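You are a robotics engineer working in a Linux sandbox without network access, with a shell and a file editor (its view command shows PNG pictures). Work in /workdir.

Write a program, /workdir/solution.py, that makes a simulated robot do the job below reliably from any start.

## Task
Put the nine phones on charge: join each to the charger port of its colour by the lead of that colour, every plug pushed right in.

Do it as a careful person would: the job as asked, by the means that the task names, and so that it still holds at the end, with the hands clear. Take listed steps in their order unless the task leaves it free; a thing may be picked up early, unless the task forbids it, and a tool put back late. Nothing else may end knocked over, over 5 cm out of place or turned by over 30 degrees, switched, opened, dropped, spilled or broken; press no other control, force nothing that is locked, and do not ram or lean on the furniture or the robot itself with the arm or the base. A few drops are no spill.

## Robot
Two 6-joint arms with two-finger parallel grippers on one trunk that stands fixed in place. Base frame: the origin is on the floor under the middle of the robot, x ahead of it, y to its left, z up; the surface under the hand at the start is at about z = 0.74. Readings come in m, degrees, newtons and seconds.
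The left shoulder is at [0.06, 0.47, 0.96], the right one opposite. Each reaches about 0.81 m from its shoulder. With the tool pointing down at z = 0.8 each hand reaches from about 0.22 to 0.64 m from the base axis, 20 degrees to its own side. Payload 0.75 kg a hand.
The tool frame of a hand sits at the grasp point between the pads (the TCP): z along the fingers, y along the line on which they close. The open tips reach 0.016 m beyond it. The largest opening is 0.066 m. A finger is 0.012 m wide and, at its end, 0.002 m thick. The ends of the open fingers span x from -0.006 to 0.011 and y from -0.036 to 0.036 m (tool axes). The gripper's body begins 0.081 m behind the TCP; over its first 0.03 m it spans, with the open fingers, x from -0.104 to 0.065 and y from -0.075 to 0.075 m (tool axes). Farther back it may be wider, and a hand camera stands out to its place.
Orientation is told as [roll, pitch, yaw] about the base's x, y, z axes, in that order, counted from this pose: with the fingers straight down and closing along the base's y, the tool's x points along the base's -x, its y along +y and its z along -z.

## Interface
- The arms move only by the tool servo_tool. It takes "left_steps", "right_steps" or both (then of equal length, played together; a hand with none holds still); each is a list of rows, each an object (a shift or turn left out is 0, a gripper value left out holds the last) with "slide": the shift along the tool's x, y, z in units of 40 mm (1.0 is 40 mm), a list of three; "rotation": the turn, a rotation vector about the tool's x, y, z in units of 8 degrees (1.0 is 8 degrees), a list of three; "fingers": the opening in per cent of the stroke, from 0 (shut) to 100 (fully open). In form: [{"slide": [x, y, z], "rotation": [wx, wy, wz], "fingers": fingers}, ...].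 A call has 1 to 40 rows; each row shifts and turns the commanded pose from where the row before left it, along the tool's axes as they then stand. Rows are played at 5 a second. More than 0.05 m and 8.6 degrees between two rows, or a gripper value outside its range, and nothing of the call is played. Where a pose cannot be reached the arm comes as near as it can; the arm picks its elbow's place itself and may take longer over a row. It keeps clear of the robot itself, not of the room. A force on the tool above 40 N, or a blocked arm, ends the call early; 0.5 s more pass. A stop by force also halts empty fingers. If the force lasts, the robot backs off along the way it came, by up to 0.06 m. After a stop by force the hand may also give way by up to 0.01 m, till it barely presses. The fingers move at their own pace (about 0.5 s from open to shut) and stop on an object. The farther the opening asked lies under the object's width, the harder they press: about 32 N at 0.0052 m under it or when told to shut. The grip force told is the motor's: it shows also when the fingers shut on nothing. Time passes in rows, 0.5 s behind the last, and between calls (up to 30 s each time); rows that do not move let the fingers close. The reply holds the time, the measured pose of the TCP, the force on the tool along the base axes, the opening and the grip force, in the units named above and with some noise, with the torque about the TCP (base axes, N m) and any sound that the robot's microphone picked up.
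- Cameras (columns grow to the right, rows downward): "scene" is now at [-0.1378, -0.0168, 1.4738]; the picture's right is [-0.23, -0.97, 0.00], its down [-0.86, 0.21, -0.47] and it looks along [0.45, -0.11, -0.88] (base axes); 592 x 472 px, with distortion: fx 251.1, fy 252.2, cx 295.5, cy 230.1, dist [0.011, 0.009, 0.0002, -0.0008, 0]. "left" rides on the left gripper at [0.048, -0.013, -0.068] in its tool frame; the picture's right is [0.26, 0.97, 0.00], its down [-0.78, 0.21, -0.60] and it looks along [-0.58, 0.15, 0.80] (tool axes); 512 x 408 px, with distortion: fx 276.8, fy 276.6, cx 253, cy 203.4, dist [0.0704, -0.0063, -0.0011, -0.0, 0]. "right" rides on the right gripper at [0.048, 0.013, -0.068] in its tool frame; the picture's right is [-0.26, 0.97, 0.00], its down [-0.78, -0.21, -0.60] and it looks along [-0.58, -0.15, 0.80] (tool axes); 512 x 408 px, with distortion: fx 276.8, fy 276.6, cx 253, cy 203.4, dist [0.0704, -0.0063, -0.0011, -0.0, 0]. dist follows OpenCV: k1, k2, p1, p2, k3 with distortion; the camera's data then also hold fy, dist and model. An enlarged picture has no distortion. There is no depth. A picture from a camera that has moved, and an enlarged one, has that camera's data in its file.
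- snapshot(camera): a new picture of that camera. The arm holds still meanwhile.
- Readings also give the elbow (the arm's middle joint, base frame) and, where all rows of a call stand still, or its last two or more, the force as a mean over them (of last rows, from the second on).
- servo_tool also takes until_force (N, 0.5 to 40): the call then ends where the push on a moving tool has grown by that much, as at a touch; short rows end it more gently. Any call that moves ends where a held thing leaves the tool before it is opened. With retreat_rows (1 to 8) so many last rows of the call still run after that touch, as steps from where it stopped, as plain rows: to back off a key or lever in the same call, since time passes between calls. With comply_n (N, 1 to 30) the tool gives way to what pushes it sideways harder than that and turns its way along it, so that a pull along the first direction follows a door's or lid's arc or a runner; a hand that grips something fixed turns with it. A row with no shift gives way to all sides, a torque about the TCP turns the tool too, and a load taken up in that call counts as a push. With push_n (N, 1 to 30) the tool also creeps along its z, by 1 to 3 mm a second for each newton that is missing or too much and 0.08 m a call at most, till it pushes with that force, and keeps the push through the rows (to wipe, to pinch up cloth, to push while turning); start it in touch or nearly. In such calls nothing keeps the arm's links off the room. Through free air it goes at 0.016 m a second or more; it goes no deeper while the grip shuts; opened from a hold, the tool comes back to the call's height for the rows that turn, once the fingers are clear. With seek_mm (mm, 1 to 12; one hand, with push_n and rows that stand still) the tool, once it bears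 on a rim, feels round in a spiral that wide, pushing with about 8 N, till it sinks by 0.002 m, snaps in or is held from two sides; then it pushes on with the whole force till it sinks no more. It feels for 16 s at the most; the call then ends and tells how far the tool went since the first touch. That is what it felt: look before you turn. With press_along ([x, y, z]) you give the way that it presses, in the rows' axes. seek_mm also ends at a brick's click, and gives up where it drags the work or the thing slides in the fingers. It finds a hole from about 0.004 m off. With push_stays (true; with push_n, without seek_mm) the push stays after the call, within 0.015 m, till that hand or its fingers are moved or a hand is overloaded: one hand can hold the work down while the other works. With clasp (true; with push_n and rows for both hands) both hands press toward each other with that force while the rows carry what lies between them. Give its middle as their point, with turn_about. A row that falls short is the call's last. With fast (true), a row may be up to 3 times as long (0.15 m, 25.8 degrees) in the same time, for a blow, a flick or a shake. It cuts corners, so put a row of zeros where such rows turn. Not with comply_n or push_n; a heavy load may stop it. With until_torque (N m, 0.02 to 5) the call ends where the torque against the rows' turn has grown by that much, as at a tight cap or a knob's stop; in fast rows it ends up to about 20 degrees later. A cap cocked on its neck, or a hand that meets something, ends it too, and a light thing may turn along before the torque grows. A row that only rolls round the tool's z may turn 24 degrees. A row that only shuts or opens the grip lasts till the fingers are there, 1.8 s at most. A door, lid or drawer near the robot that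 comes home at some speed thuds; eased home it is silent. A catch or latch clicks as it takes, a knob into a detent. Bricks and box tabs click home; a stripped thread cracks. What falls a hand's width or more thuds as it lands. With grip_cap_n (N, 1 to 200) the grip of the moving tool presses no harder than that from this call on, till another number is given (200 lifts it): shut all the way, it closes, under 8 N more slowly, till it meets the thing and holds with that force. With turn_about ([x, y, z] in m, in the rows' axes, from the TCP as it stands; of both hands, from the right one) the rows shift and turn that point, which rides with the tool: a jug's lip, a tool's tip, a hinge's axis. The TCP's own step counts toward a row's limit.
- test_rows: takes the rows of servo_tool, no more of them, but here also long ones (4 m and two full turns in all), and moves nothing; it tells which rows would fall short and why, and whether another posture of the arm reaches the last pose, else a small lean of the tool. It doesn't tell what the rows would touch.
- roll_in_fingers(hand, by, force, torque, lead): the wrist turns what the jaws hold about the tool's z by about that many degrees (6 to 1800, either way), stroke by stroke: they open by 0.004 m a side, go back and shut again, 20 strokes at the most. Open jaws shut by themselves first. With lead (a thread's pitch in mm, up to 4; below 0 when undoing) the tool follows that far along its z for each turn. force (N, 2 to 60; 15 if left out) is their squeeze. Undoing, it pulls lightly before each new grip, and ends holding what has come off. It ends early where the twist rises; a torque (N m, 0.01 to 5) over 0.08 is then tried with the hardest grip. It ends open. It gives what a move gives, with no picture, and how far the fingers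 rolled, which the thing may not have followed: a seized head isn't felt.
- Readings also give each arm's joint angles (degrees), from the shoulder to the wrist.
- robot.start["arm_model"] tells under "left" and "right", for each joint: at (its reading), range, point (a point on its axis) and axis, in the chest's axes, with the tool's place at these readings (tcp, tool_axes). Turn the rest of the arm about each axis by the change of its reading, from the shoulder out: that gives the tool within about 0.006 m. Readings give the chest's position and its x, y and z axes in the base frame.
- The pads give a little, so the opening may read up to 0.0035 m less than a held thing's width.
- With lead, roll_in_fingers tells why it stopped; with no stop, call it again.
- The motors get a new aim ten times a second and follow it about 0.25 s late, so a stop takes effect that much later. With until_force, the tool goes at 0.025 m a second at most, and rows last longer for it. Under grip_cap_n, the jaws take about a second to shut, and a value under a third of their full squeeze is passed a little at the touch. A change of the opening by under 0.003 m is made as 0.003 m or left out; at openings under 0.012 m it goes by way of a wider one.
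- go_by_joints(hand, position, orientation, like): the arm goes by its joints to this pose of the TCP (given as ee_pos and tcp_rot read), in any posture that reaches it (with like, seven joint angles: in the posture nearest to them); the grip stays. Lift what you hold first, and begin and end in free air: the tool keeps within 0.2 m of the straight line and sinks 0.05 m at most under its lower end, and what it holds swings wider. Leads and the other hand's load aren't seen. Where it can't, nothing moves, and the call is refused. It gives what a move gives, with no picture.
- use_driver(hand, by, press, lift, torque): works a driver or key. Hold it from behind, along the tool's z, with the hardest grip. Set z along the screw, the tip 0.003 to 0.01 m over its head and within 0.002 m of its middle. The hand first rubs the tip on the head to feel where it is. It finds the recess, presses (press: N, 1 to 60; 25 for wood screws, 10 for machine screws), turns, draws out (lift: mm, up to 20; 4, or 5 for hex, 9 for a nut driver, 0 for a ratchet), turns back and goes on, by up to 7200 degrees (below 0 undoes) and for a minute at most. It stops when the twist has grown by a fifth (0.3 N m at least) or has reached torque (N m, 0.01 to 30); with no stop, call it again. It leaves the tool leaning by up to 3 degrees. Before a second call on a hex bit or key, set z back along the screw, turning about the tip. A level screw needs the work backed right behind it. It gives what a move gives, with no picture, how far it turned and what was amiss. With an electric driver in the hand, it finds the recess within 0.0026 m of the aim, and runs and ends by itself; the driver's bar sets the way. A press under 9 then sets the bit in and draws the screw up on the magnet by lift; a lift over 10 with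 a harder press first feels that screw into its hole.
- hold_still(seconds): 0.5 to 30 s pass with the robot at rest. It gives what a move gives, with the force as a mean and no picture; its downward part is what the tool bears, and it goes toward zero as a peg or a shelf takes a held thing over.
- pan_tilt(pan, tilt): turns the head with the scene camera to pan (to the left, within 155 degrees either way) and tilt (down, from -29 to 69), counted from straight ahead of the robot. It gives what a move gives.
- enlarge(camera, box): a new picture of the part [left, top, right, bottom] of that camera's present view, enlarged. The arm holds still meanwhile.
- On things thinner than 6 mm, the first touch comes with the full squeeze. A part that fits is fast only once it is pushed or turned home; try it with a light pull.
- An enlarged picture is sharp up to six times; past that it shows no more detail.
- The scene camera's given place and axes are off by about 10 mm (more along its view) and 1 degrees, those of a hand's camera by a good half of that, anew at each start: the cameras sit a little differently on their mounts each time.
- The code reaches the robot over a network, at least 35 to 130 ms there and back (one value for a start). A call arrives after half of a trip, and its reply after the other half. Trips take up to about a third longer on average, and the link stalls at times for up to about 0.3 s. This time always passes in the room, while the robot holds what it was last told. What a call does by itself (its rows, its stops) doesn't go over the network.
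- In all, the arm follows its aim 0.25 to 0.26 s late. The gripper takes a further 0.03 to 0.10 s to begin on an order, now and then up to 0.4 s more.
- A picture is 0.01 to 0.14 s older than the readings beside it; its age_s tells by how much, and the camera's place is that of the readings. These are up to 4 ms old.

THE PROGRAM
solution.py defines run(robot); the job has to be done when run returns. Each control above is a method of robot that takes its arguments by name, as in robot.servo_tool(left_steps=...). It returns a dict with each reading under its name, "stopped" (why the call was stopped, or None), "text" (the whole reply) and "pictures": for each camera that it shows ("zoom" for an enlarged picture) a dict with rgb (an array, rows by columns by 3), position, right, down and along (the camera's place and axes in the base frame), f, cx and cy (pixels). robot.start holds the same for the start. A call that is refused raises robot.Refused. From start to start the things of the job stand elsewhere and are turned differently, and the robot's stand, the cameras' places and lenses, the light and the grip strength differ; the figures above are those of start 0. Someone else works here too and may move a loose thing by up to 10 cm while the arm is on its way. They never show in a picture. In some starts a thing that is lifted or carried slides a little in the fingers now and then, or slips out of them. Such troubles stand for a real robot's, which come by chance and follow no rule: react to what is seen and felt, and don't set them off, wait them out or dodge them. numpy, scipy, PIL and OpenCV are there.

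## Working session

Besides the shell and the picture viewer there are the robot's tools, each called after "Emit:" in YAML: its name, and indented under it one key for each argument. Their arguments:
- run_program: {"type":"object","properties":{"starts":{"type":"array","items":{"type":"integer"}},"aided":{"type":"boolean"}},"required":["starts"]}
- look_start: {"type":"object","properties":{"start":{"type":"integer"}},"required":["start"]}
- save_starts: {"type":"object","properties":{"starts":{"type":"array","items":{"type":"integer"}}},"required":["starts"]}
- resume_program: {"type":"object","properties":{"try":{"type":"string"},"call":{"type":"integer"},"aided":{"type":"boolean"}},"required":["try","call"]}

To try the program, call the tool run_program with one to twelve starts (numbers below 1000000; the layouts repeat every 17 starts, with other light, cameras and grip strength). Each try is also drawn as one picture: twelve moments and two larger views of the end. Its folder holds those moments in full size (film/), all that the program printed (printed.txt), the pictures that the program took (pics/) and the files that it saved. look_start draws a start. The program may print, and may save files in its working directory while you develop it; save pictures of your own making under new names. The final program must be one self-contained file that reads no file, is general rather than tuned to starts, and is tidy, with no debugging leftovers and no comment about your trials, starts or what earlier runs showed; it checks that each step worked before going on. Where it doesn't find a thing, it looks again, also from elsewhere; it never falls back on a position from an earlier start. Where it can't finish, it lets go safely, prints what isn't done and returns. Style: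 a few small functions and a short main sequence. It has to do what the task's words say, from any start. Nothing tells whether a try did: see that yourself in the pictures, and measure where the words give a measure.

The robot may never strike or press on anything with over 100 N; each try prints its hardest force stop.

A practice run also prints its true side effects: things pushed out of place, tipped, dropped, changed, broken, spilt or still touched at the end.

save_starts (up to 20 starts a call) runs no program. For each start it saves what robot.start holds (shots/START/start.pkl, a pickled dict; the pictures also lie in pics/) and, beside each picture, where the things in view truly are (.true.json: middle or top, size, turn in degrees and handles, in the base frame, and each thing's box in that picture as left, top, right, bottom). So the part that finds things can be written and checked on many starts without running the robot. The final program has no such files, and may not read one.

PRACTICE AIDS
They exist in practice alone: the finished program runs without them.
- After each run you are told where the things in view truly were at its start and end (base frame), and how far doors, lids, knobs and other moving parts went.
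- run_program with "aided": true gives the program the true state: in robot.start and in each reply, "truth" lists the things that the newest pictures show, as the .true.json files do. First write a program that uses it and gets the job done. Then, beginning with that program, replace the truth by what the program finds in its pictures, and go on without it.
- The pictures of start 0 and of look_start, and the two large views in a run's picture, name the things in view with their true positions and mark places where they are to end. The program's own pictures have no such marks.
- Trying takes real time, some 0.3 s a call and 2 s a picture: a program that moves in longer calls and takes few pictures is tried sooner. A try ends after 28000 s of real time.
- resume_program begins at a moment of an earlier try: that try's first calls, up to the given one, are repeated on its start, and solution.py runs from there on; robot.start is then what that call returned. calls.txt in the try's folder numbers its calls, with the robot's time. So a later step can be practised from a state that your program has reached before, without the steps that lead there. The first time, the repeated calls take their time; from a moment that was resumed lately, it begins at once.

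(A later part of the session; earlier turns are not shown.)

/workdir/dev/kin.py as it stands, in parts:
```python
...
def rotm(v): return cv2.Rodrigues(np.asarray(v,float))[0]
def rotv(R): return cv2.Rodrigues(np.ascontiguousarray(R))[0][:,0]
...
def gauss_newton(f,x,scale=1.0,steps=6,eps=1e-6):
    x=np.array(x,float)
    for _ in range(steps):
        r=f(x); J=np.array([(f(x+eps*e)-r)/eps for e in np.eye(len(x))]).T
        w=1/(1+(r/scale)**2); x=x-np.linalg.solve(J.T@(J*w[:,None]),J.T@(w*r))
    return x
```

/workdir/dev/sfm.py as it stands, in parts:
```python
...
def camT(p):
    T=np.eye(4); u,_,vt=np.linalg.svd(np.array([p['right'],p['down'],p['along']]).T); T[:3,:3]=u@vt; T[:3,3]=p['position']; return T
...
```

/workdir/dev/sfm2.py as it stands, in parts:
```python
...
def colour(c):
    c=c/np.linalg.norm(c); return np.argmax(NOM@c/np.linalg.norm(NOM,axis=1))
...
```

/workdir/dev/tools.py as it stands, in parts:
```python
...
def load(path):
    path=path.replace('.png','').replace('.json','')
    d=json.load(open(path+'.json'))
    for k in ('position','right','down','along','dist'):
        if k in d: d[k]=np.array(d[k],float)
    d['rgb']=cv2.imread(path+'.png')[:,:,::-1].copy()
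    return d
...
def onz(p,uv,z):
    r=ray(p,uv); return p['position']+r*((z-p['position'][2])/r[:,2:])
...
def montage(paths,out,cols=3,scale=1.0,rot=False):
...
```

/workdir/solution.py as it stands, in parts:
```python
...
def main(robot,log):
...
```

```bash
cd /workdir; cat runs/012_start0/calls.txt | tr '\n' ';'; python -c "
import sys; sys.path.insert(0,'dev')
from tools import *
import glob,pickle
ps=sorted(glob.glob('runs/012_start0/pics/*zoom.png'))
montage(ps,'tmp/a.png',4,0.9,rot=True)
print(pickle.load(open('runs/012_start0/log.pkl','rb'))['log'])
"
```

```text
1 3.5 s servo_tool;2 6.5 s servo_tool;3 6.6 s snapshot;4 6.8 s enlarge;5 8.4 s servo_tool;6 8.5 s snapshot;7 8.7 s enlarge;8 10.3 s servo_tool;9 10.5 s snapshot;10 10.6 s enlarge;11 12.6 s servo_tool;12 12.8 s snapshot;13 12.9 s enlarge;14 18.0 s servo_tool;15 18.1 s snapshot;16 18.3 s enlarge;17 21.3 s servo_tool;18 21.4 s snapshot;19 21.6 s enlarge;20 23.2 s servo_tool;21 23.3 s snapshot;22 23.4 s enlarge;23 24.9 s servo_tool;24 25.0 s snapshot;25 25.1 s enlarge;26 28.1 s servo_tool;27 28.2 s snapshot;28 28.4 s enlarge;29 33.2 s servo_tool;30 33.3 s snapshot;31 33.4 s enlarge;32 35.3 s servo_tool;33 36.2 s servo_tool;[{'tag': (0, 0, 0, 0), 'side': 'left', 'qs': array([[ 1.00659802,  0.70259003,  1.47796718, -0.64555285,  0.75096841,
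         1.43780334]]), 'q0': array([ 0.64003631,  1.23793773,  0.45428605, -0.43920994,  1.68680665,
        2.03937823]), 'q': array([ 0.63966851,  1.23963691,  0.45479785, -0.45576107,  1.66756846,
        2.03822476]), 'goal': array([ 1.0006639 ,  0.72178865,  1.46924053, -0.6368262 ,  0.756728  ,
        1.44740265]), 't': 36.2, 'F': array([-12.9,  10.5,  -0.2]), 'M': [0.01, -0.11, -0.23]}]
```

View /workdir/tmp/a.png

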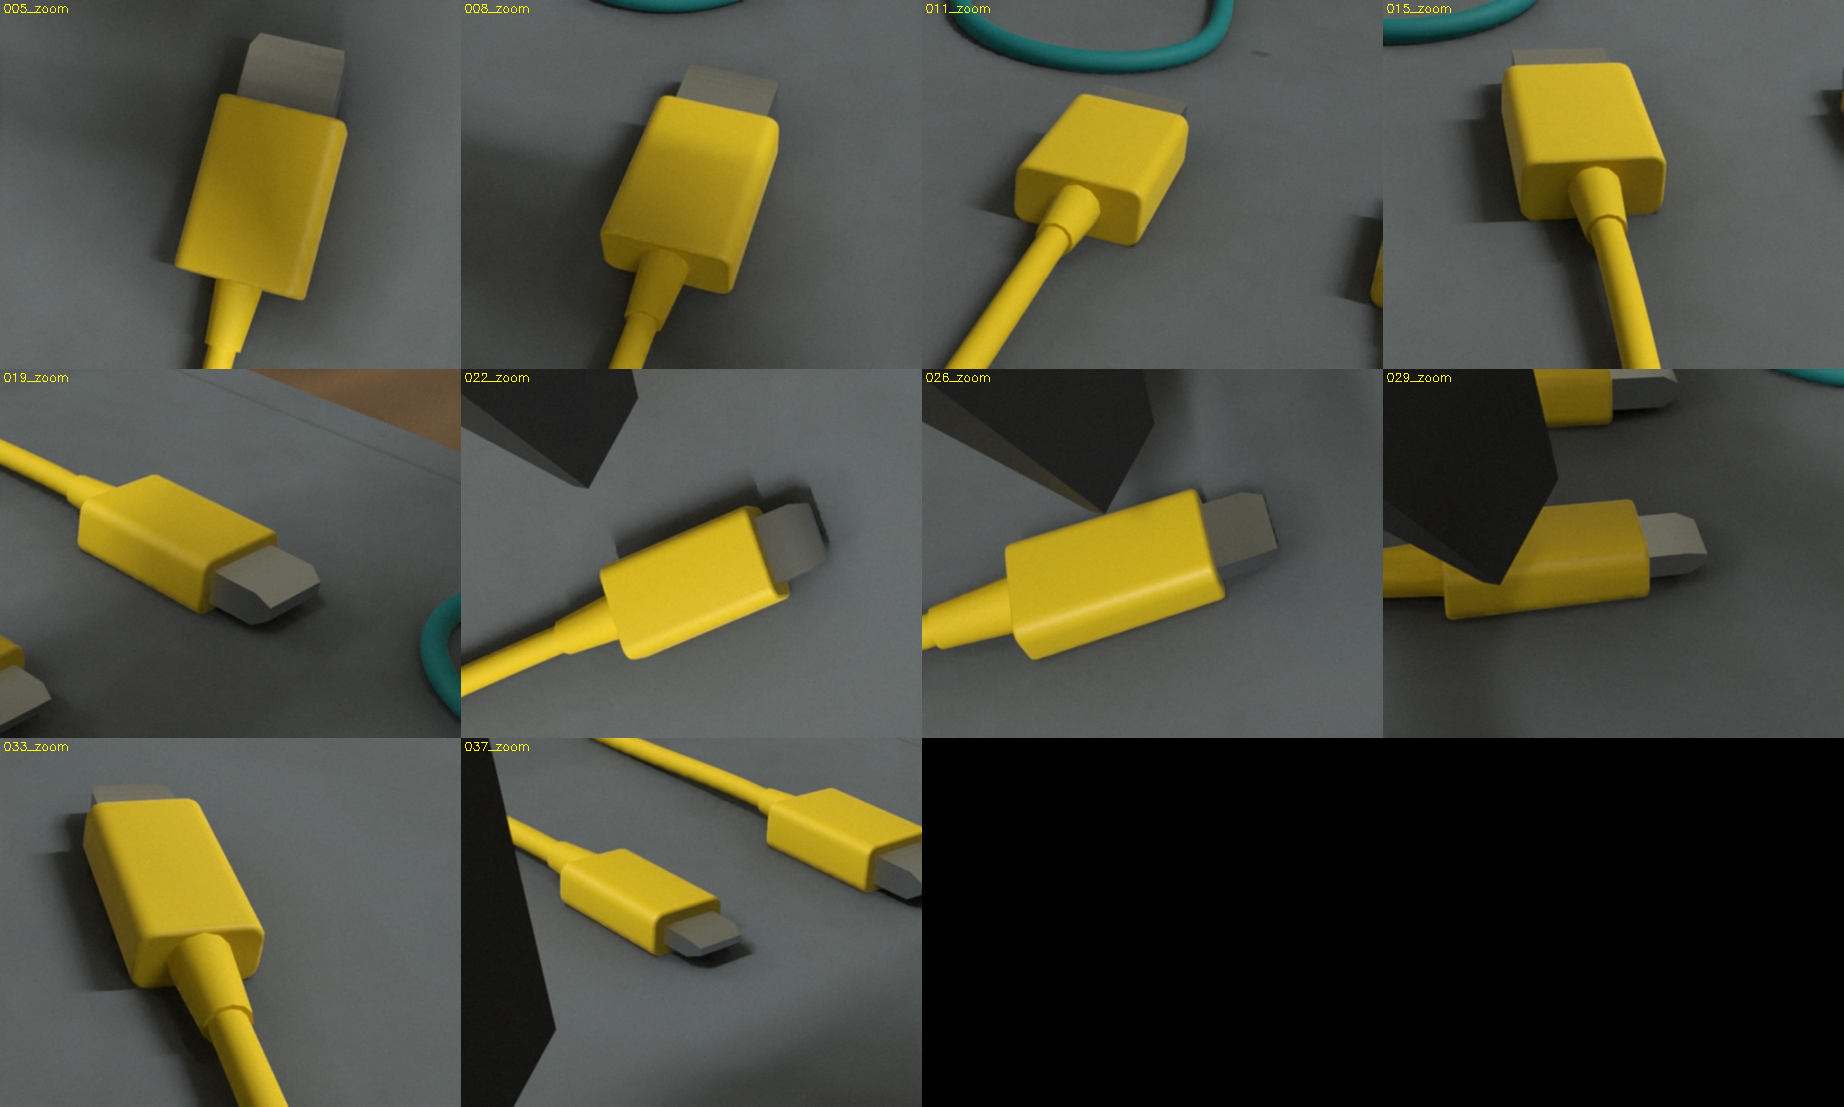

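```bash
cd /workdir
cat > dev/dims.py <<'E'
from sfm import *
from tools import load, onz
import glob
from scipy.ndimage import map_coordinates
from scipy.optimize import least_squares
def pose(v): T=np.eye(4); T[:3,:3]=rotm(v[3:]); T[:3,3]=v[:3]; return T
def ring(x,w,h,r,n=5):
    a=np.linspace(0,np.pi/2,n); return np.array([[x,sy*(w/2-r+r*np.cos(t)),sz*(h/2-r+r*np.sin(t))] for sy in(1,-1) for sz in (1,-1) for t in a])
def parts(d):
    L,W,H,r,rl,r0,r1=d
    return np.r_[ring(0,W,H,r),ring(-L,W,H,r)]/1000, np.r_[ring(-L,2*r0,2*r0,r0),ring(-L-rl,2*r1,2*r1,r1)]/1000
def cp(p,T,X):
    c=X@T[:3,:3].T+T[:3,3]; return c[...,:2]/c[...,2:]*p['f']+[p['cx'],p['cy']]
def samples(p,T,d):
    out=[]; P=parts(d); hulls=[cv2.convexHull(cp(p,T,X).astype('f4')) for X in P]
    for k,X in enumerate(P):
        uv=cp(p,T,X); h=cv2.convexHull(uv.astype('f4'),returnPoints=False)[:,0]
        for i,j in zip(h,np.roll(h,-1)):
            e=uv[j]-uv[i]; l=np.linalg.norm(e); n=np.array([e[1],-e[0]])/l
            if n@(uv[i]-uv.mean(0))<0: n=-n
            m=max(1,int(l/6))
            for t in (np.arange(m)+.5)/m:
                u=uv[i]+t*e
                if cv2.pointPolygonTest(hulls[1-k],tuple(map(float,u)),True)>-4: continue
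                if k==1 and l<20: continue
                out.append((k,i,j,t,u,n))
    return out
def points(S,d):
    P=parts(d); return np.array([P[k][i]*(1-t)+P[k][j]*t for k,i,j,t,u,n in S])
def edges(p,S,R):
    im=p['rgb'].astype('f4'); y=(im[...,0]+im[...,1])/2-im[...,2]
    u=np.array([s[4] for s in S]); n=np.array([s[5] for s in S]); ts=np.arange(-R,R+.1,.5)
    uv=u[:,None]+ts[None,:,None]*n[:,None]
    g=-np.gradient(map_coordinates(cv2.GaussianBlur(y,(0,0),1),[uv[...,1],uv[...,0]],order=1),axis=1)
    g=np.maximum(g-g.max(1,keepdims=True)/2,0)+1e-9
    return u+((g@ts)/g.sum(1))[:,None]*n,n
def init(p,d,heading,near):
    im=p['rgb'].astype('f4'); y=((im[...,0]+im[...,1])/2-im[...,2]>40).astype('u1')
    y=cv2.morphologyEx(y,cv2.MORPH_OPEN,cv2.getStructuringElement(2,(51,51)))
    n,lab,st,c=cv2.connectedComponentsWithStats(y); k=1+np.argmin(np.linalg.norm(c[1:]-[256,205],axis=1))
    X=onz(p,c[k],0.744)[0]; T=pose(np.r_[X,0,0,np.radians(heading)]); T[:3,3]+=T[:3,0]*d[0]/2000
    return np.linalg.inv(camT(p))@T
for kind,d0,names in (('L',[22,16,8,1.5,8,2.8,2],['005','008','011','015','019']),('S',[20,12,6.5,1.5,8,2.8,2],['022','026','033','037'])):
    pics=[load(f'/workdir/runs/012_start{s}/pics/{k}_zoom') for s in (0,17) for k in names]
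    d=np.array(d0,float); Ts=[init(p,d,-2,0) for p in pics]
    for R in (30,20,12,8,5,4,4):
        S=[samples(p,T,d) for p,T in zip(pics,Ts)]; E=[edges(p,s,R) for p,s in zip(pics,S)]
        def f(x):
            dd=d.copy()
            if R<13: dd[[0,2,3,5,6]]+=x[:5]
            return np.concatenate([((cp(p,T@pose(x[5+6*k:11+6*k]*[.001,.001,.001,.02,.02,.02]),points(s,dd))-e[0])*e[1]).sum(1) for k,(p,T,s,e) in enumerate(zip(pics,Ts,S,E))]+[x*.3])
        x=gauss_newton(f,np.zeros(5+6*len(pics)),max(1,R/5),3,1e-4); res=f(x)
        if R<13: d[[0,2,3,5,6]]+=x[:5]
        Ts=[T@pose(x[5+6*k:11+6*k]*[.001,.001,.001,.02,.02,.02]) for k,T in enumerate(Ts)]
    print(kind,d,np.median(np.abs(res)))
    ims=[]
    for p,T in zip(pics,Ts):
        W=camT(p)@T; print(W[:3,3],np.degrees(rotv(W[:3,:3])))
        im=p['rgb'][:,:,::-1].copy()
        for s in samples(p,T,d): cv2.circle(im,tuple((s[4]*16).astype(int)),16,(255,0,0),-1,cv2.LINE_AA,4)
        tl,tw,th,cl,cw,ch={'L':(9,12,4.5,2,10,2.5),'S':(6.5,8.3,2.5,1.5,6.8,1.0)}[kind]
        X=np.array([[x,sy*w/2,sz*h/2] for x,w,h in ((0,tw,th),(tl-cl,tw,th),(tl,cw,ch)) for sy in (1,-1) for sz in (1,-1)])/1000
        for u in cp(p,T,np.r_[X,ring(-d[0]-d[4],2*d[6],2*d[6],d[6])/1000]): cv2.circle(im,tuple((u*16).astype(int)),20,(0,0,255),-1,cv2.LINE_AA,4)
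        ims.append(im)
    montage([ims[k] for k in ((0,1,4) if kind=='L' else (0,1,3))],f'/workdir/tmp/{kind}.png',3,1.3,rot=True)
montage([cv2.imread('/workdir/tmp/L.png'),cv2.imread('/workdir/tmp/S.png')],'/workdir/tmp/a.png',1)
E
cd dev; time python dims.py
```

```text
L [21.8341 16.      8.0279  1.7678  8.      2.9504  2.2504] 0.11891229371650051
[0.4013 0.3099 0.7504] [-3.1036  0.9607 -1.5118]
[0.3988 0.3142 0.7474] [-1.0536  2.6067 -1.1972]
[0.4004 0.3211 0.7465] [ 0.0465  0.9398 -0.4488]
[0.4045 0.3195 0.7495] [-1.1208  0.6018 -1.4208]
[0.3898 0.3175 0.7406] [ 6.8818 -2.473  -7.5326]
[0.4005 0.3117 0.7373] [-2.2811 -0.0148 -2.261 ]
[0.4052 0.3159 0.7339] [-0.9243  2.9496 -1.7521]
[0.412  0.3228 0.7361] [ 0.3148  1.1937 -1.17  ]
[0.4164 0.317  0.7395] [-0.6733  0.6569 -1.9675]
[0.3855 0.3264 0.7294] [ 7.4557 -1.0528 -6.2178]Traceback (most recent call last):
  File "/workdir/dev/dims.py", line 44, in <module>
    pics=[load(f'/workdir/runs/012_start{s}/pics/{k}_zoom') for s in (0,17) for k in names]
          ~~~~^^^^^^^^^^^^^^^^^^^^^^^^^^^^^^^^^^^^^^^^^^^^^
  File "/workdir/dev/tools.py", line 4, in load
    d=json.load(open(path+'.json'))
                ~~~~^^^^^^^^^^^^^^
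FileNotFoundError: [Errno 2] No such file or directory: '/workdir/runs/012_start17/pics/026_zoom.json'

real	0m9.873s
user	0m11.896s
sys	0m0.149s
```

View /workdir/tmp/a.png

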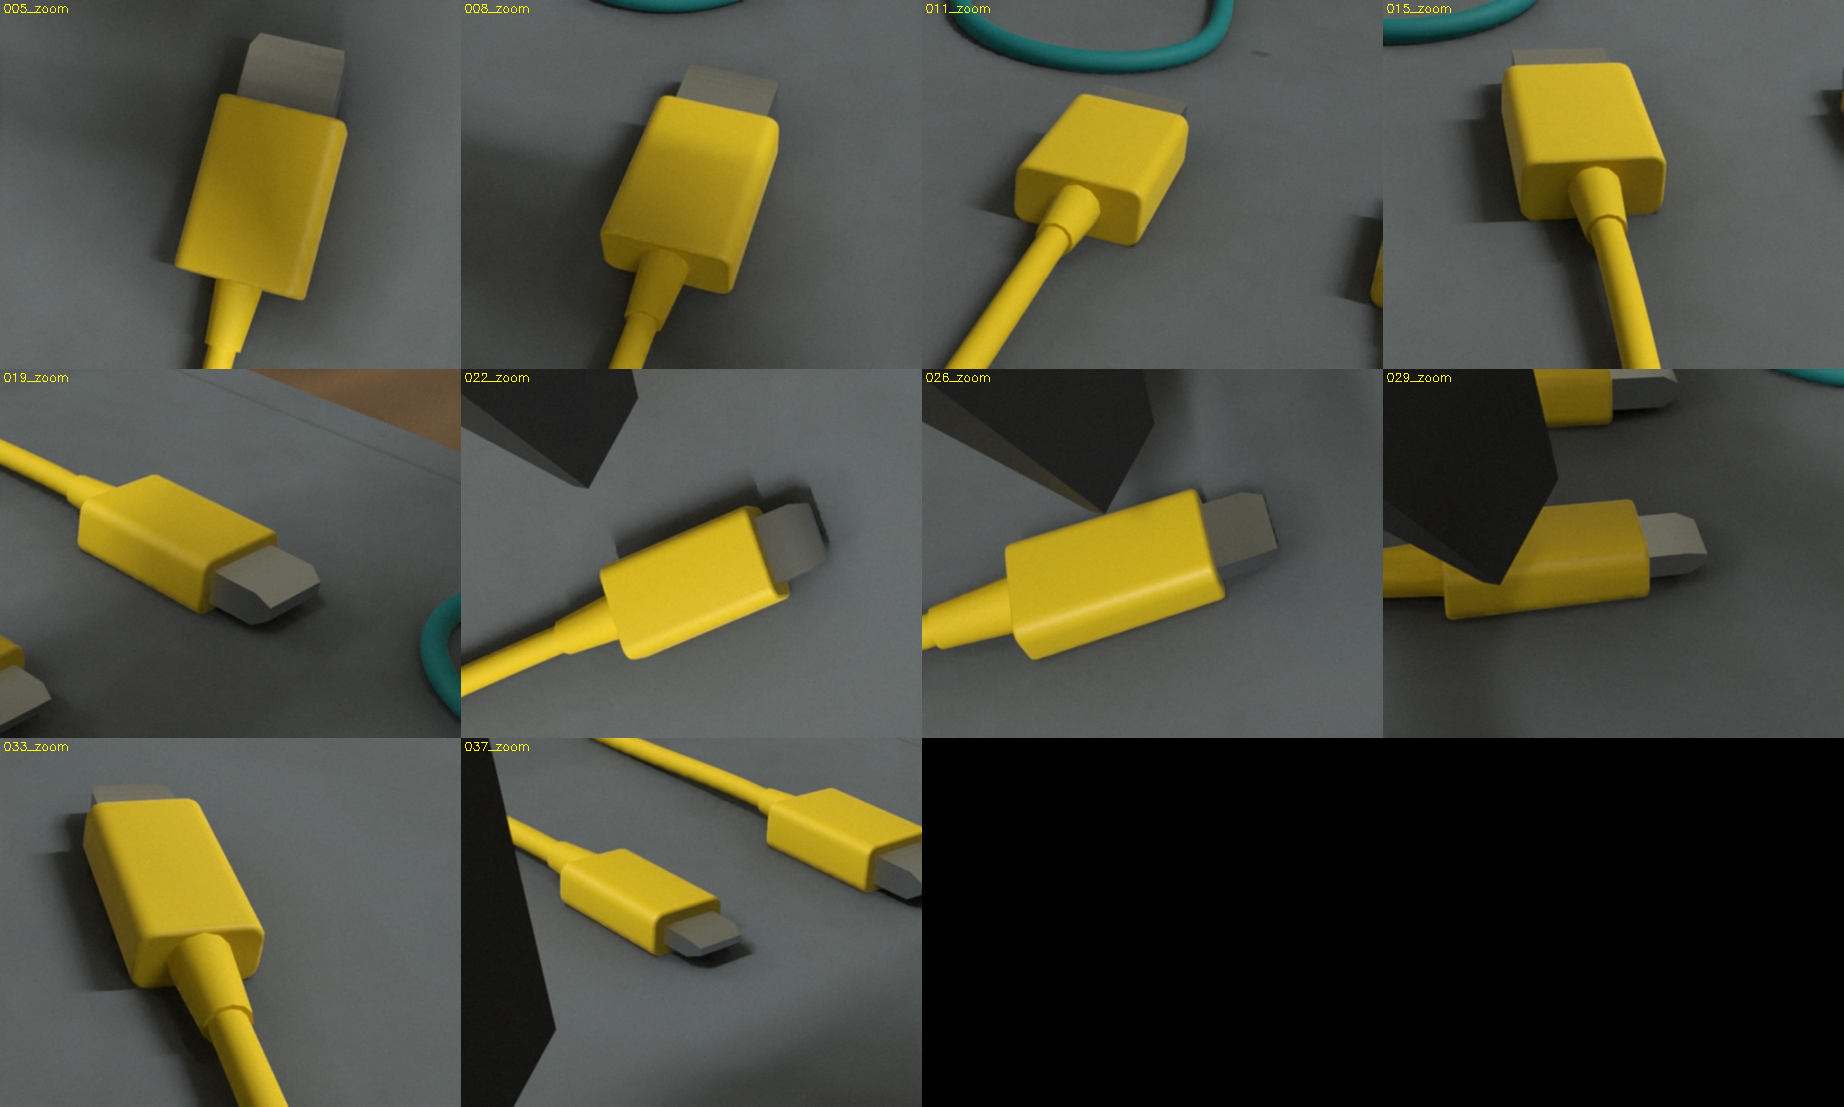

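```bash
cd /workdir/dev; python - <<'E'
s=open('dims.py').read()
s=s.replace("['005','008','011','015','019']","[0,1,2,3,4]").replace("['022','026','033','037']","[5,6,8,9]")
s=s.replace("pics=[load(f'/workdir/runs/012_start{s}/pics/{k}_zoom') for s in (0,17) for k in names]","pics=[load(sorted(glob.glob(f'/workdir/runs/012_start{s}/pics/*_zoom.png'))[k]) for s in ((0,17) if kind=='L' else (0,)) for k in names]")
s=s.replace("(51,51)","(37,37)")
open('dims.py','w').write(s)
E
python dims.py | grep -v '^\[0.4'
```

```text
L [21.932  16.      7.9847  1.7426  8.      2.9649  2.2476] 0.12214675279120546
[0.3989 0.3142 0.7473] [-0.9299  2.9918 -1.1159]
[0.3973 0.3195 0.7488] [ 0.9981  4.024  -2.3642]
[0.3832 0.3257 0.7352] [17.364  -1.1647 -5.0494]
[0.3829 0.3295 0.7273] [11.2182 -1.0295 -5.8456]
S [18.5999 12.      3.6627  0.6265  8.      2.7906  2.0285] 0.299374356738557
[0.3994 0.2686 0.7514] [-0.5988  3.3973 -1.4724]
[0.3956 0.2665 0.7524] [ 0.2284  2.4892 -0.5109]
[0.3931 0.2815 0.7492] [ -4.7059 -10.9467   4.6484]
[0.3926 0.2695 0.7451] [12.3334  5.9857  1.9809]
```

View /workdir/tmp/a.png

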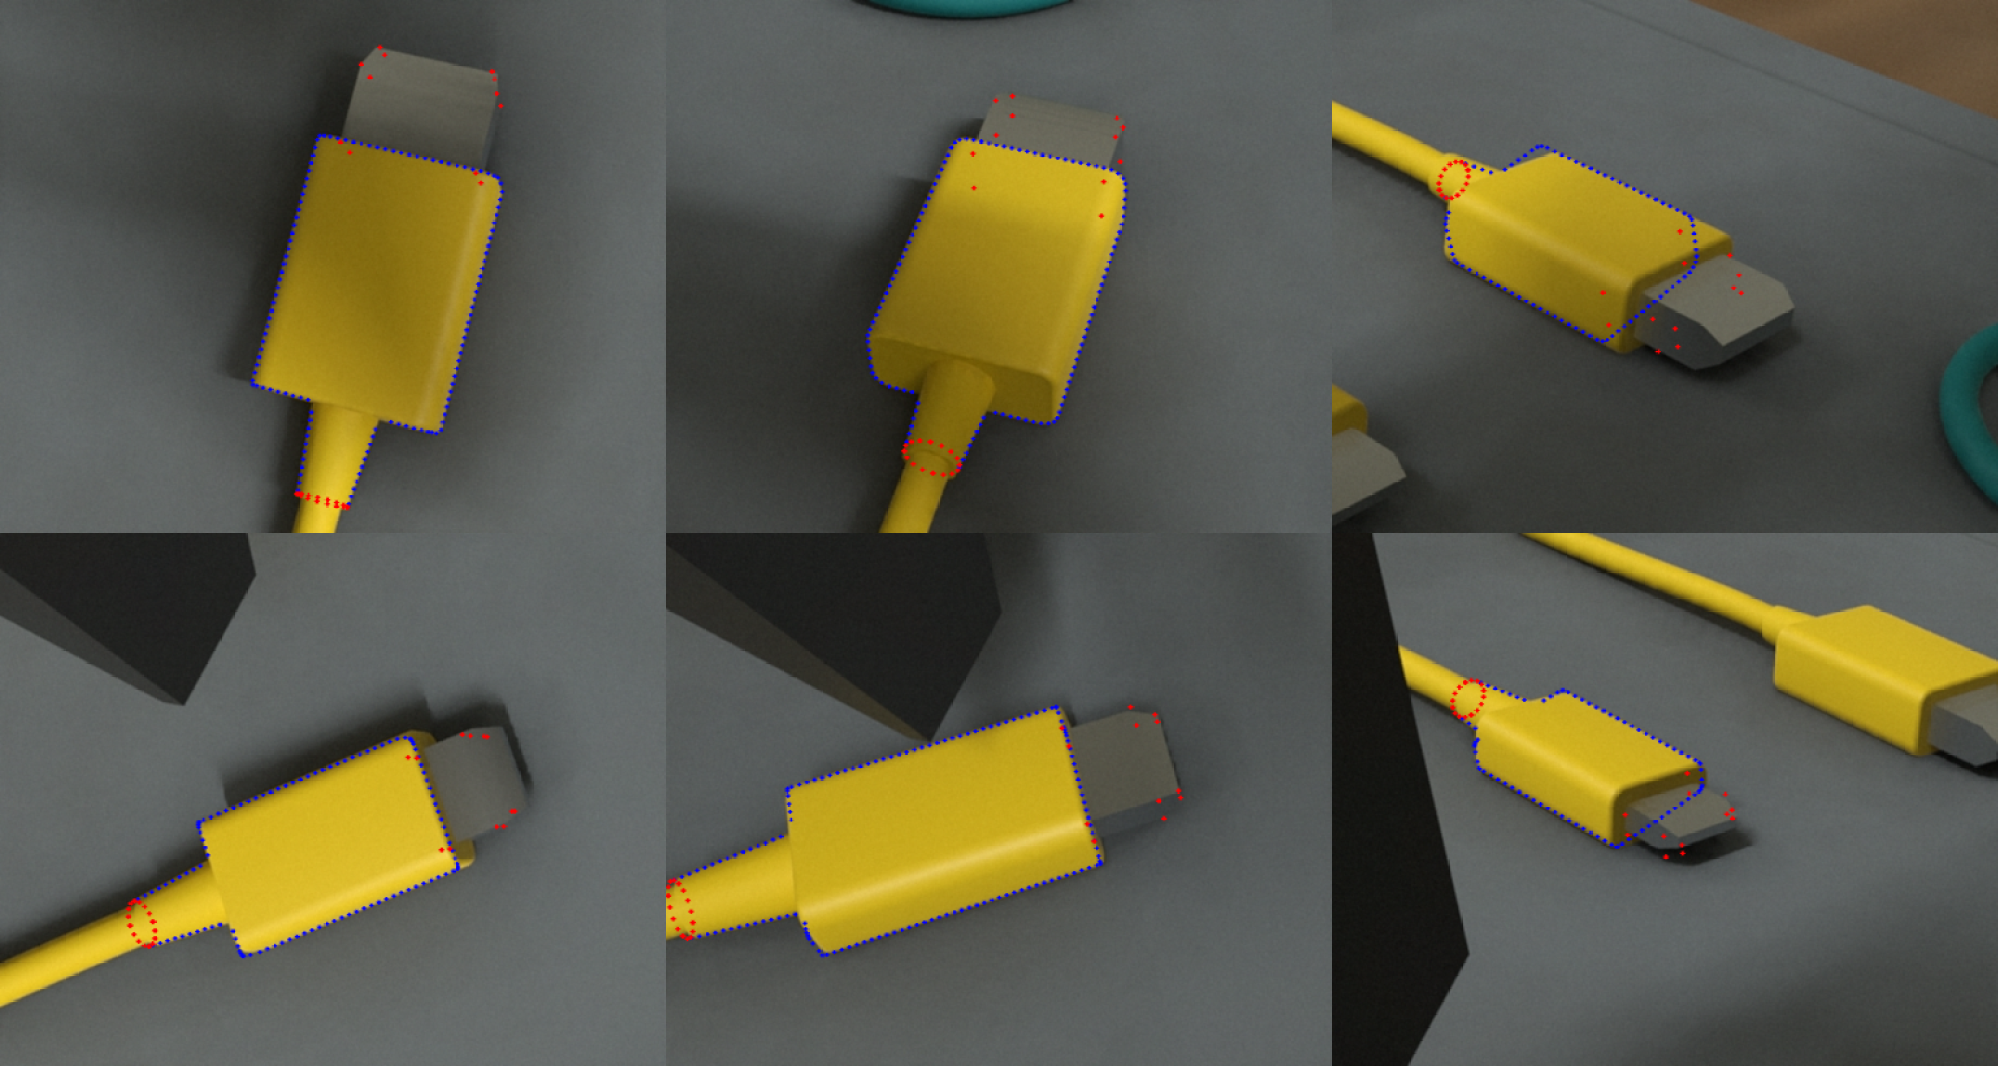

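```bash
cd /workdir
mkdir -p src; cat > src/a_geom.py <<'E'
"""Join nine phones to a charger, each by the lead of its colour."""
import cv2
import numpy as np
from scipy.ndimage import map_coordinates
from scipy.spatial.transform import Rotation

MM = 0.001
X, Y, Z = np.eye(3)
inv, norm, rad = np.linalg.inv, np.linalg.norm, np.radians


class Trouble(Exception):
    """A step did not work out."""


# ---------------------------------------------------------------- geometry

def frame(position=(0, 0, 0), turn=(0, 0, 0)):
    """A 4x4 pose from a position and a rotation vector."""
    pose = np.eye(4)
    pose[:3, :3] = cv2.Rodrigues(np.array(turn, float))[0]
    pose[:3, 3] = position
    return pose


def turn_of(pose):
    return Rotation.from_matrix(pose[:3, :3]).as_rotvec()


def frame_from_axes(position, axes):
    u, _, vt = np.linalg.svd(np.transpose(axes))
    pose = frame(position)
    pose[:3, :3] = u @ vt
    return pose


def apply(pose, points):
    return np.asarray(points) @ pose[:3, :3].T + pose[:3, 3]


def shifted(pose, shift):
    return frame(shift) @ pose


def between(a, b, share):
    pose = a @ frame(turn=share * turn_of(inv(a) @ b))
    pose[:3, 3] = a[:3, 3] + share * (b - a)[:3, 3]
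    return pose


def heading_of(pose):
    return np.arctan2(pose[1, 0], pose[0, 0])


FINGERS_DOWN = np.diag([-1.0, 1.0, -1.0, 1.0])


def hand_pose(position, lean, heading=0.0):
    """The tool with its fingers leaning forward by `lean` degrees from straight down."""
    return frame(position, heading * Z) @ frame(turn=-rad(lean) * Y) @ FINGERS_DOWN


def robust_step(residuals, prior, tolerance, steps=3):
    """Gauss-Newton from zero; `prior` gives residuals that are never taken for outliers."""
    x = np.zeros(6)
    for _ in range(steps):
        def stacked(v):
            return np.r_[residuals(v), prior(v)]
        r = stacked(x)
        jacobian = np.array([(stacked(x + 1e-6 * e) - r) / 1e-6 for e in np.eye(6)]).T
        weight = 1 / (1 + (r / tolerance) ** 2)
        weight[-len(prior(x)):] = 1
        x -= np.linalg.solve(jacobian.T @ (jacobian * weight[:, None]), jacobian.T @ (weight * r))
    return x

E
cat > src/b_arm.py <<'E'

# ---------------------------------------------------------------- arms

JOINTS = [0, 1, 3, 4, 5, 6]
STIFFNESS = np.array([100.0, 200.0, 215.0, 67.0, 123.0, 60.0])   # N m per radian


class Chain:
    """Kinematics of one arm."""

    def __init__(self, start, side):
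        model = start["arm_model"][side]
        chest = frame_from_axes(start["chest position"], start["chest axes"])
        self.zero = rad(model["at"])[JOINTS]
        self.limits = rad(model["range"])[JOINTS]
        self.points = apply(chest, model["point"])[JOINTS]
        axes = np.array(model["axis"])[JOINTS] @ chest[:3, :3].T
        self.axes = axes / norm(axes, axis=1)[:, None]
        self.tool = chest @ frame_from_axes(model["tcp"], model["tool_axes"])

    def forward(self, q):
        """The tool's pose and the Jacobian."""
        pose, axes, points = np.eye(4), [], []
        for axis, point, angle in zip(self.axes, self.points, q - self.zero):
            axes.append(pose[:3, :3] @ axis)
            points.append(apply(pose, point))
            joint = frame(turn=axis * angle)
            joint[:3, 3] = point - joint[:3, :3] @ point
            pose = pose @ joint
        pose = pose @ self.tool
        return pose, np.r_[np.cross(axes, pose[:3, 3] - points).T, np.transpose(axes)]

    def inverse(self, goal, q):
        """The joint angles near q that reach the goal, or None."""
        for _ in range(40):
            pose, jacobian = self.forward(q)
            error = np.r_[(goal - pose)[:3, 3], cv2.Rodrigues(goal[:3, :3] @ pose[:3, :3].T)[0][:, 0]]
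            step = np.linalg.solve(jacobian.T @ jacobian + 1e-6 * np.eye(6), jacobian.T @ error)
            q = q + step * min(1, 0.3 / (np.abs(step).max() + 1e-12))
            if np.abs(error).max() < 1e-4:
                return q
        return None

    def margin(self, q):
        """Degrees to the nearest joint limit or stretched elbow."""
        if q is None:
            return -90.0
        room = np.r_[q - self.limits[:, 0], self.limits[:, 1] - q, q[2] - rad(18)]
        return np.degrees(room.min())


class Arm:
    """One arm, with the command that it trails and the play that its joints have."""

    def __init__(self, robot, side):
        self.robot, self.side, self.sign = robot, side, 1 if side == "left" else -1
        self.chain = Chain(robot.start, side)
        self.lead_up = rad([0.34, 0.55, 0.5, 0.4, 0.33, 0.55])
        self.lead_down = -rad([0.34, 1.1, 0.6, 0.5, 0.33, 0.55])
        self.read(robot.start)
        self.aim = self.q

    def read(self, reply):
        self.reply = reply
        turn = Rotation.from_euler("xyz", reply[self.side + "_tcp_rot"], degrees=True).as_rotvec()
        self.pose = frame(reply[self.side + "_ee_pos"], turn) @ FINGERS_DOWN
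        q = rad(reply[self.side + "_joint angles"])[JOINTS]
        finer = self.chain.inverse(self.pose, q)
        self.q = q if finer is None or np.abs(finer - q).max() > rad(2) else finer
        self.width = reply[self.side + "_width"]

    def anchor(self, q):
        """Give the arm an absolute command, so that it is known again."""
        pose = self.chain.forward(q)[0]
        angles = Rotation.from_matrix((pose @ FINGERS_DOWN)[:3, :3]).as_euler("xyz", degrees=True)
        self.read(self.robot.go_by_joints(hand=self.side, position=pose[:3, 3].tolist(), orientation=angles.tolist(),
                                          like=np.insert(np.degrees(q), 2, 0).tolist()))
        self.aim = q

    def rows(self, path, fingers=None):
        rows, last = [], self.chain.forward(self.aim)[0]
        for q in path:
            pose = self.chain.forward(q)[0]
            step, last, self.aim = inv(last) @ pose, pose, q
            rows.append({"slide": (step[:3, 3] / 0.04).tolist(), "rotation": (turn_of(step) / rad(8)).tolist()})
            if fingers is not None:
                rows[-1]["fingers"] = fingers
        return rows

    def play(self, path, fingers=None):
        """Send the arm through these joint angles, one per row."""
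        for first in range(0, len(path), 40):
            before = self.q #DBG
            self.read(self.robot.servo_tool(**{self.side + "_steps": self.rows(path[first:first + 40], fingers)}))
            note('play', side=self.side, path=np.array(path), q0=before, q=self.q, t=self.reply['time']) #DBG
            if self.reply["stopped"]:
                self.anchor(self.q)
                raise Trouble("the %s arm was stopped" % self.side)

    def line(self, goals, step):
        """Joint angles along straight lines through the goals."""
        path, q = [], self.aim
        for goal in goals:
            begin = self.chain.forward(q)[0]
            count = int(max(norm((goal - begin)[:3, 3]) / step, norm(turn_of(inv(begin) @ goal)) / rad(7.5))) + 1
            for k in range(count):
                q = self.chain.inverse(between(begin, goal, (k + 1) / count), q)
                if self.chain.margin(q) < 0.3:
                    raise Trouble("a pose is out of the %s arm's reach" % self.side)
                path.append(q)
        return path

    def move(self, *goals, step=0.04, fingers=None):
        self.play(self.line(goals, step), fingers)

    def nudge(self, goal):
        """One small move that leads each joint by its friction, and learns that lead."""
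        q, target = self.q, self.chain.inverse(goal, self.q)
        if self.chain.margin(target) < 0.3:
            raise Trouble("a pose is out of the %s arm's reach" % self.side)
        way = np.sign(target - q) * (np.abs(target - q) > rad([0.01, 0.01, 0.015, 0.04, 0.03, 0.15]))
        slack = (self.lead_up + self.lead_down) / 2
        peak = np.select([way > 0, way < 0], [target + self.lead_up, target + self.lead_down], q + slack)
        self.play([peak] if MODE[0] == 0 else [peak] * MODE[0] + [target + slack])
        self.lead_up += 0.7 * (way > 0) * (peak - self.q - self.lead_up)
        self.lead_down += 0.7 * (way < 0) * (peak - self.q - self.lead_down)

MODE = [0]
E
cat > src/dbg.py <<'E'

import pickle, time as _time, traceback
np.set_printoptions(precision=2, suppress=True, linewidth=200)
LOG = []
_txt = open('log.txt', 'w')
CALLS = [0]
def say(*a):
    print(CALLS[0], *a, file=_txt, flush=True)
def note(tag, **kw):
    LOG.append(dict(tag=tag, call=CALLS[0], **kw))
def _brief(t):
    return ' | '.join(l for l in t.split('\n') if not l.startswith(('left_', 'right_', 'chest', 'head', 'time', 'left joint', 'right joint')))
class Spy:
    def __init__(s, robot):
        s._r = robot; s.start = robot.start; s.Refused = robot.Refused
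    def __getattr__(s, name):
        def call(**kw):
            r = getattr(s._r, name)(**kw); CALLS[0] += 1
            if 'pictures' in r and name in ('enlarge', 'snapshot'):
                for k, p in r['pictures'].items():
                    p['call'] = CALLS[0]
                    note('pic', cam=kw['camera'], pic={**p, 'rgb': cv2.imencode('.jpg', p['rgb'][:, :, ::-1], [1, 95, cv2.IMWRITE_JPEG_SAMPLING_FACTOR, cv2.IMWRITE_JPEG_SAMPLING_FACTOR_444])[1]})
            else:
                note('reply', name=name, r={k: v for k, v in r.items() if k not in ('pictures', 'text', 'truth')})
                if _brief(r['text']).strip(): say('  TEXT', r.get('time'), _brief(r['text']))
            return r
        return call
def _wrap(main):
    def run(robot):
        t0 = _time.time(); c0 = _time.process_time()
        try: main(Spy(robot))
        except Exception:
            say(traceback.format_exc()); print(traceback.format_exc()[-600:])
        finally:
            say('real', round(_time.time() - t0), 'cpu', round(_time.process_time() - c0))
            pickle.dump(dict(log=LOG, start={k: v for k, v in robot.start.items() if k != 'pictures'}), open('log.pkl', 'wb'))
    return run
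E
cat > build.sh <<'E'
#!/bin/bash
# ./build.sh final | dev | path/to/experiment.py
cd /workdir
parts=$(ls src/[a-z]_*.py)
if [ "$1" = final ]; then cat $parts | grep -v '#DBG' > solution.py
elif [ "$1" = dev ]; then (cat $parts src/dbg.py; echo 'run = _wrap(run)') > solution.py
else (cat $parts src/dbg.py $1; echo 'run = _wrap(run)') > solution.py; fi
(cat $parts; echo 'def say(*a): pass'; echo 'def note(*a, **k): pass') > dev/lib.py
python -m py_compile solution.py
E
chmod +x build.sh
cat > dev/e7.py <<'E'
def run(robot):
    L, R = Arm(robot, 'left'), Arm(robot, 'right')
    for A in (L, R):
        A.move(hand_pose([0.36, 0.45*A.sign, 1.05], 25)); A.anchor(A.aim)
    def look(A, P, lean, yaw, dist, half=0.03):
        T = hand_pose([0,0,0], lean, rad(yaw)); cam = np.array([0.048, -0.013*A.sign, -0.068]); d = -cam/norm(cam)
        A.move(shifted(T, np.array(P) - apply(T, cam + d*dist)))
        robot.enlarge(camera=A.side, box=[185, 140, 325, 252])
    for lean, yaw in ((-25, 0), (0, 0), (25, 0), (20, -30), (20, 30)):
        look(L, [0.388, 0.274, 0.743], lean, yaw, 0.135 if lean < 15 else 0.16)
    rng = np.random.default_rng(0)
    for A, base in ((L, [0.42, 0.06, 0.80]), (L, [0.50, 0.16, 0.87]), (R, [0.42, -0.2, 0.80])):
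        A.move(hand_pose(np.array(base) + [0, 0, .05], 30), hand_pose(base, 30))
        for mode in (0, 3):
            MODE[0] = mode
            for trial in range(5):
                T = hand_pose(np.array(base) + rng.uniform(-1, 1, 3)*0.003, 30) @ frame(turn=rad(rng.uniform(-1, 1, 3)))
                out = []
                for step in (0, 0, 0, 0, 1, 2):
                    G = shifted(T, [0.003*step, 0, 0]); A.nudge(G); out.append((A.pose - G)[:3, 3]*1000)
                A.read(robot.hold_still(seconds=2)); out.append((A.pose - G)[:3, 3]*1000)
                say(A.side, mode, ' | '.join('%4.1f %4.1f %4.1f' % tuple(o) for o in out))
            say(np.degrees(A.lead_up), np.degrees(A.lead_down))
        if base[1] > 0.1: A.move(hand_pose([0.36, 0.45, 1.0], 25))
E
./build.sh dev/e7.py; python -c "
import pickle; s=pickle.load(open('shots/0/start.pkl','rb')); print(list(s))"
```

```text
['stopped', 'text', 'time', 'left_ee_pos', 'left_tcp_rot', 'left_contact_force', 'left_moment', 'left_width', 'left_gripper_force', 'left_joint angles', 'left_elbow', 'right_ee_pos', 'right_tcp_rot', 'right_contact_force', 'right_moment', 'right_width', 'right_gripper_force', 'right_joint angles', 'right_elbow', 'chest position', 'chest axes', 'head pan, tilt', 'pictures', 'arm_model']
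```

Emit:
run_program:
  starts: [17]

```text
start 17: the program ran to its end; ended at 296 s after 228 calls; force stops 0; side effects: none; picture: runs/013_start17/film.png
truly, at the start (base frame, m): red charging lead middle [0.26, 0.075, 0.742]; red large plug middle [0.326, 0.123, 0.744], turned -69.0 degrees; red small plug middle [0.34, 0.083, 0.743], turned -69.0 degrees; blue charging lead middle [0.572, -0.361, 0.742]; blue large plug middle [0.65, -0.335, 0.744], turned -86.0 degrees; blue small plug middle [0.651, -0.377, 0.743], turned -86.0 degrees; yellow charging lead middle [0.312, 0.298, 0.742]; yellow large plug middle [0.392, 0.316, 0.744], turned -93.0 degrees; yellow small plug middle [0.388, 0.274, 0.743], turned -92.0 degrees; green charging lead middle [0.425, -0.475, 0.742]; green large plug middle [0.497, -0.435, 0.744], turned -76.0 degrees; green small plug middle [0.505, -0.476, 0.743], turned -76.0 degrees; pink charging lead middle [0.272, -0.255, 0.742]; pink large plug middle [0.347, -0.224, 0.744], turned -82.0 degrees; pink small plug middle [0.351, -0.266, 0.743], turned -82.0 degrees; orange charging lead middle [0.615, 0.234, 0.742]
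truly, at the end (base frame, m): red charging lead middle [0.26, 0.075, 0.742]; red large plug middle [0.326, 0.123, 0.744], turned -69.0 degrees; red small plug middle [0.34, 0.083, 0.743], turned -69.0 degrees; blue charging lead middle [0.572, -0.361, 0.742]; blue large plug middle [0.65, -0.335, 0.744], turned -86.0 degrees; yellow charging lead middle [0.312, 0.298, 0.742]; yellow large plug middle [0.392, 0.316, 0.744], turned -93.0 degrees; yellow small plug middle [0.388, 0.274, 0.743], turned -92.0 degrees; green charging lead middle [0.425, -0.475, 0.742]; green large plug middle [0.497, -0.435, 0.744], turned -76.0 degrees; green small plug middle [0.505, -0.476, 0.743], turned -76.0 degrees; pink charging lead middle [0.272, -0.255, 0.742]; pink large plug middle [0.347, -0.224, 0.744], turned -82.0 degrees; pink small plug middle [0.351, -0.266, 0.743], turned -82.0 degrees; orange charging lead middle [0.615, 0.234, 0.742]; orange large plug middle [0.696, 0.243, 0.744], turned -99.0 degrees
```

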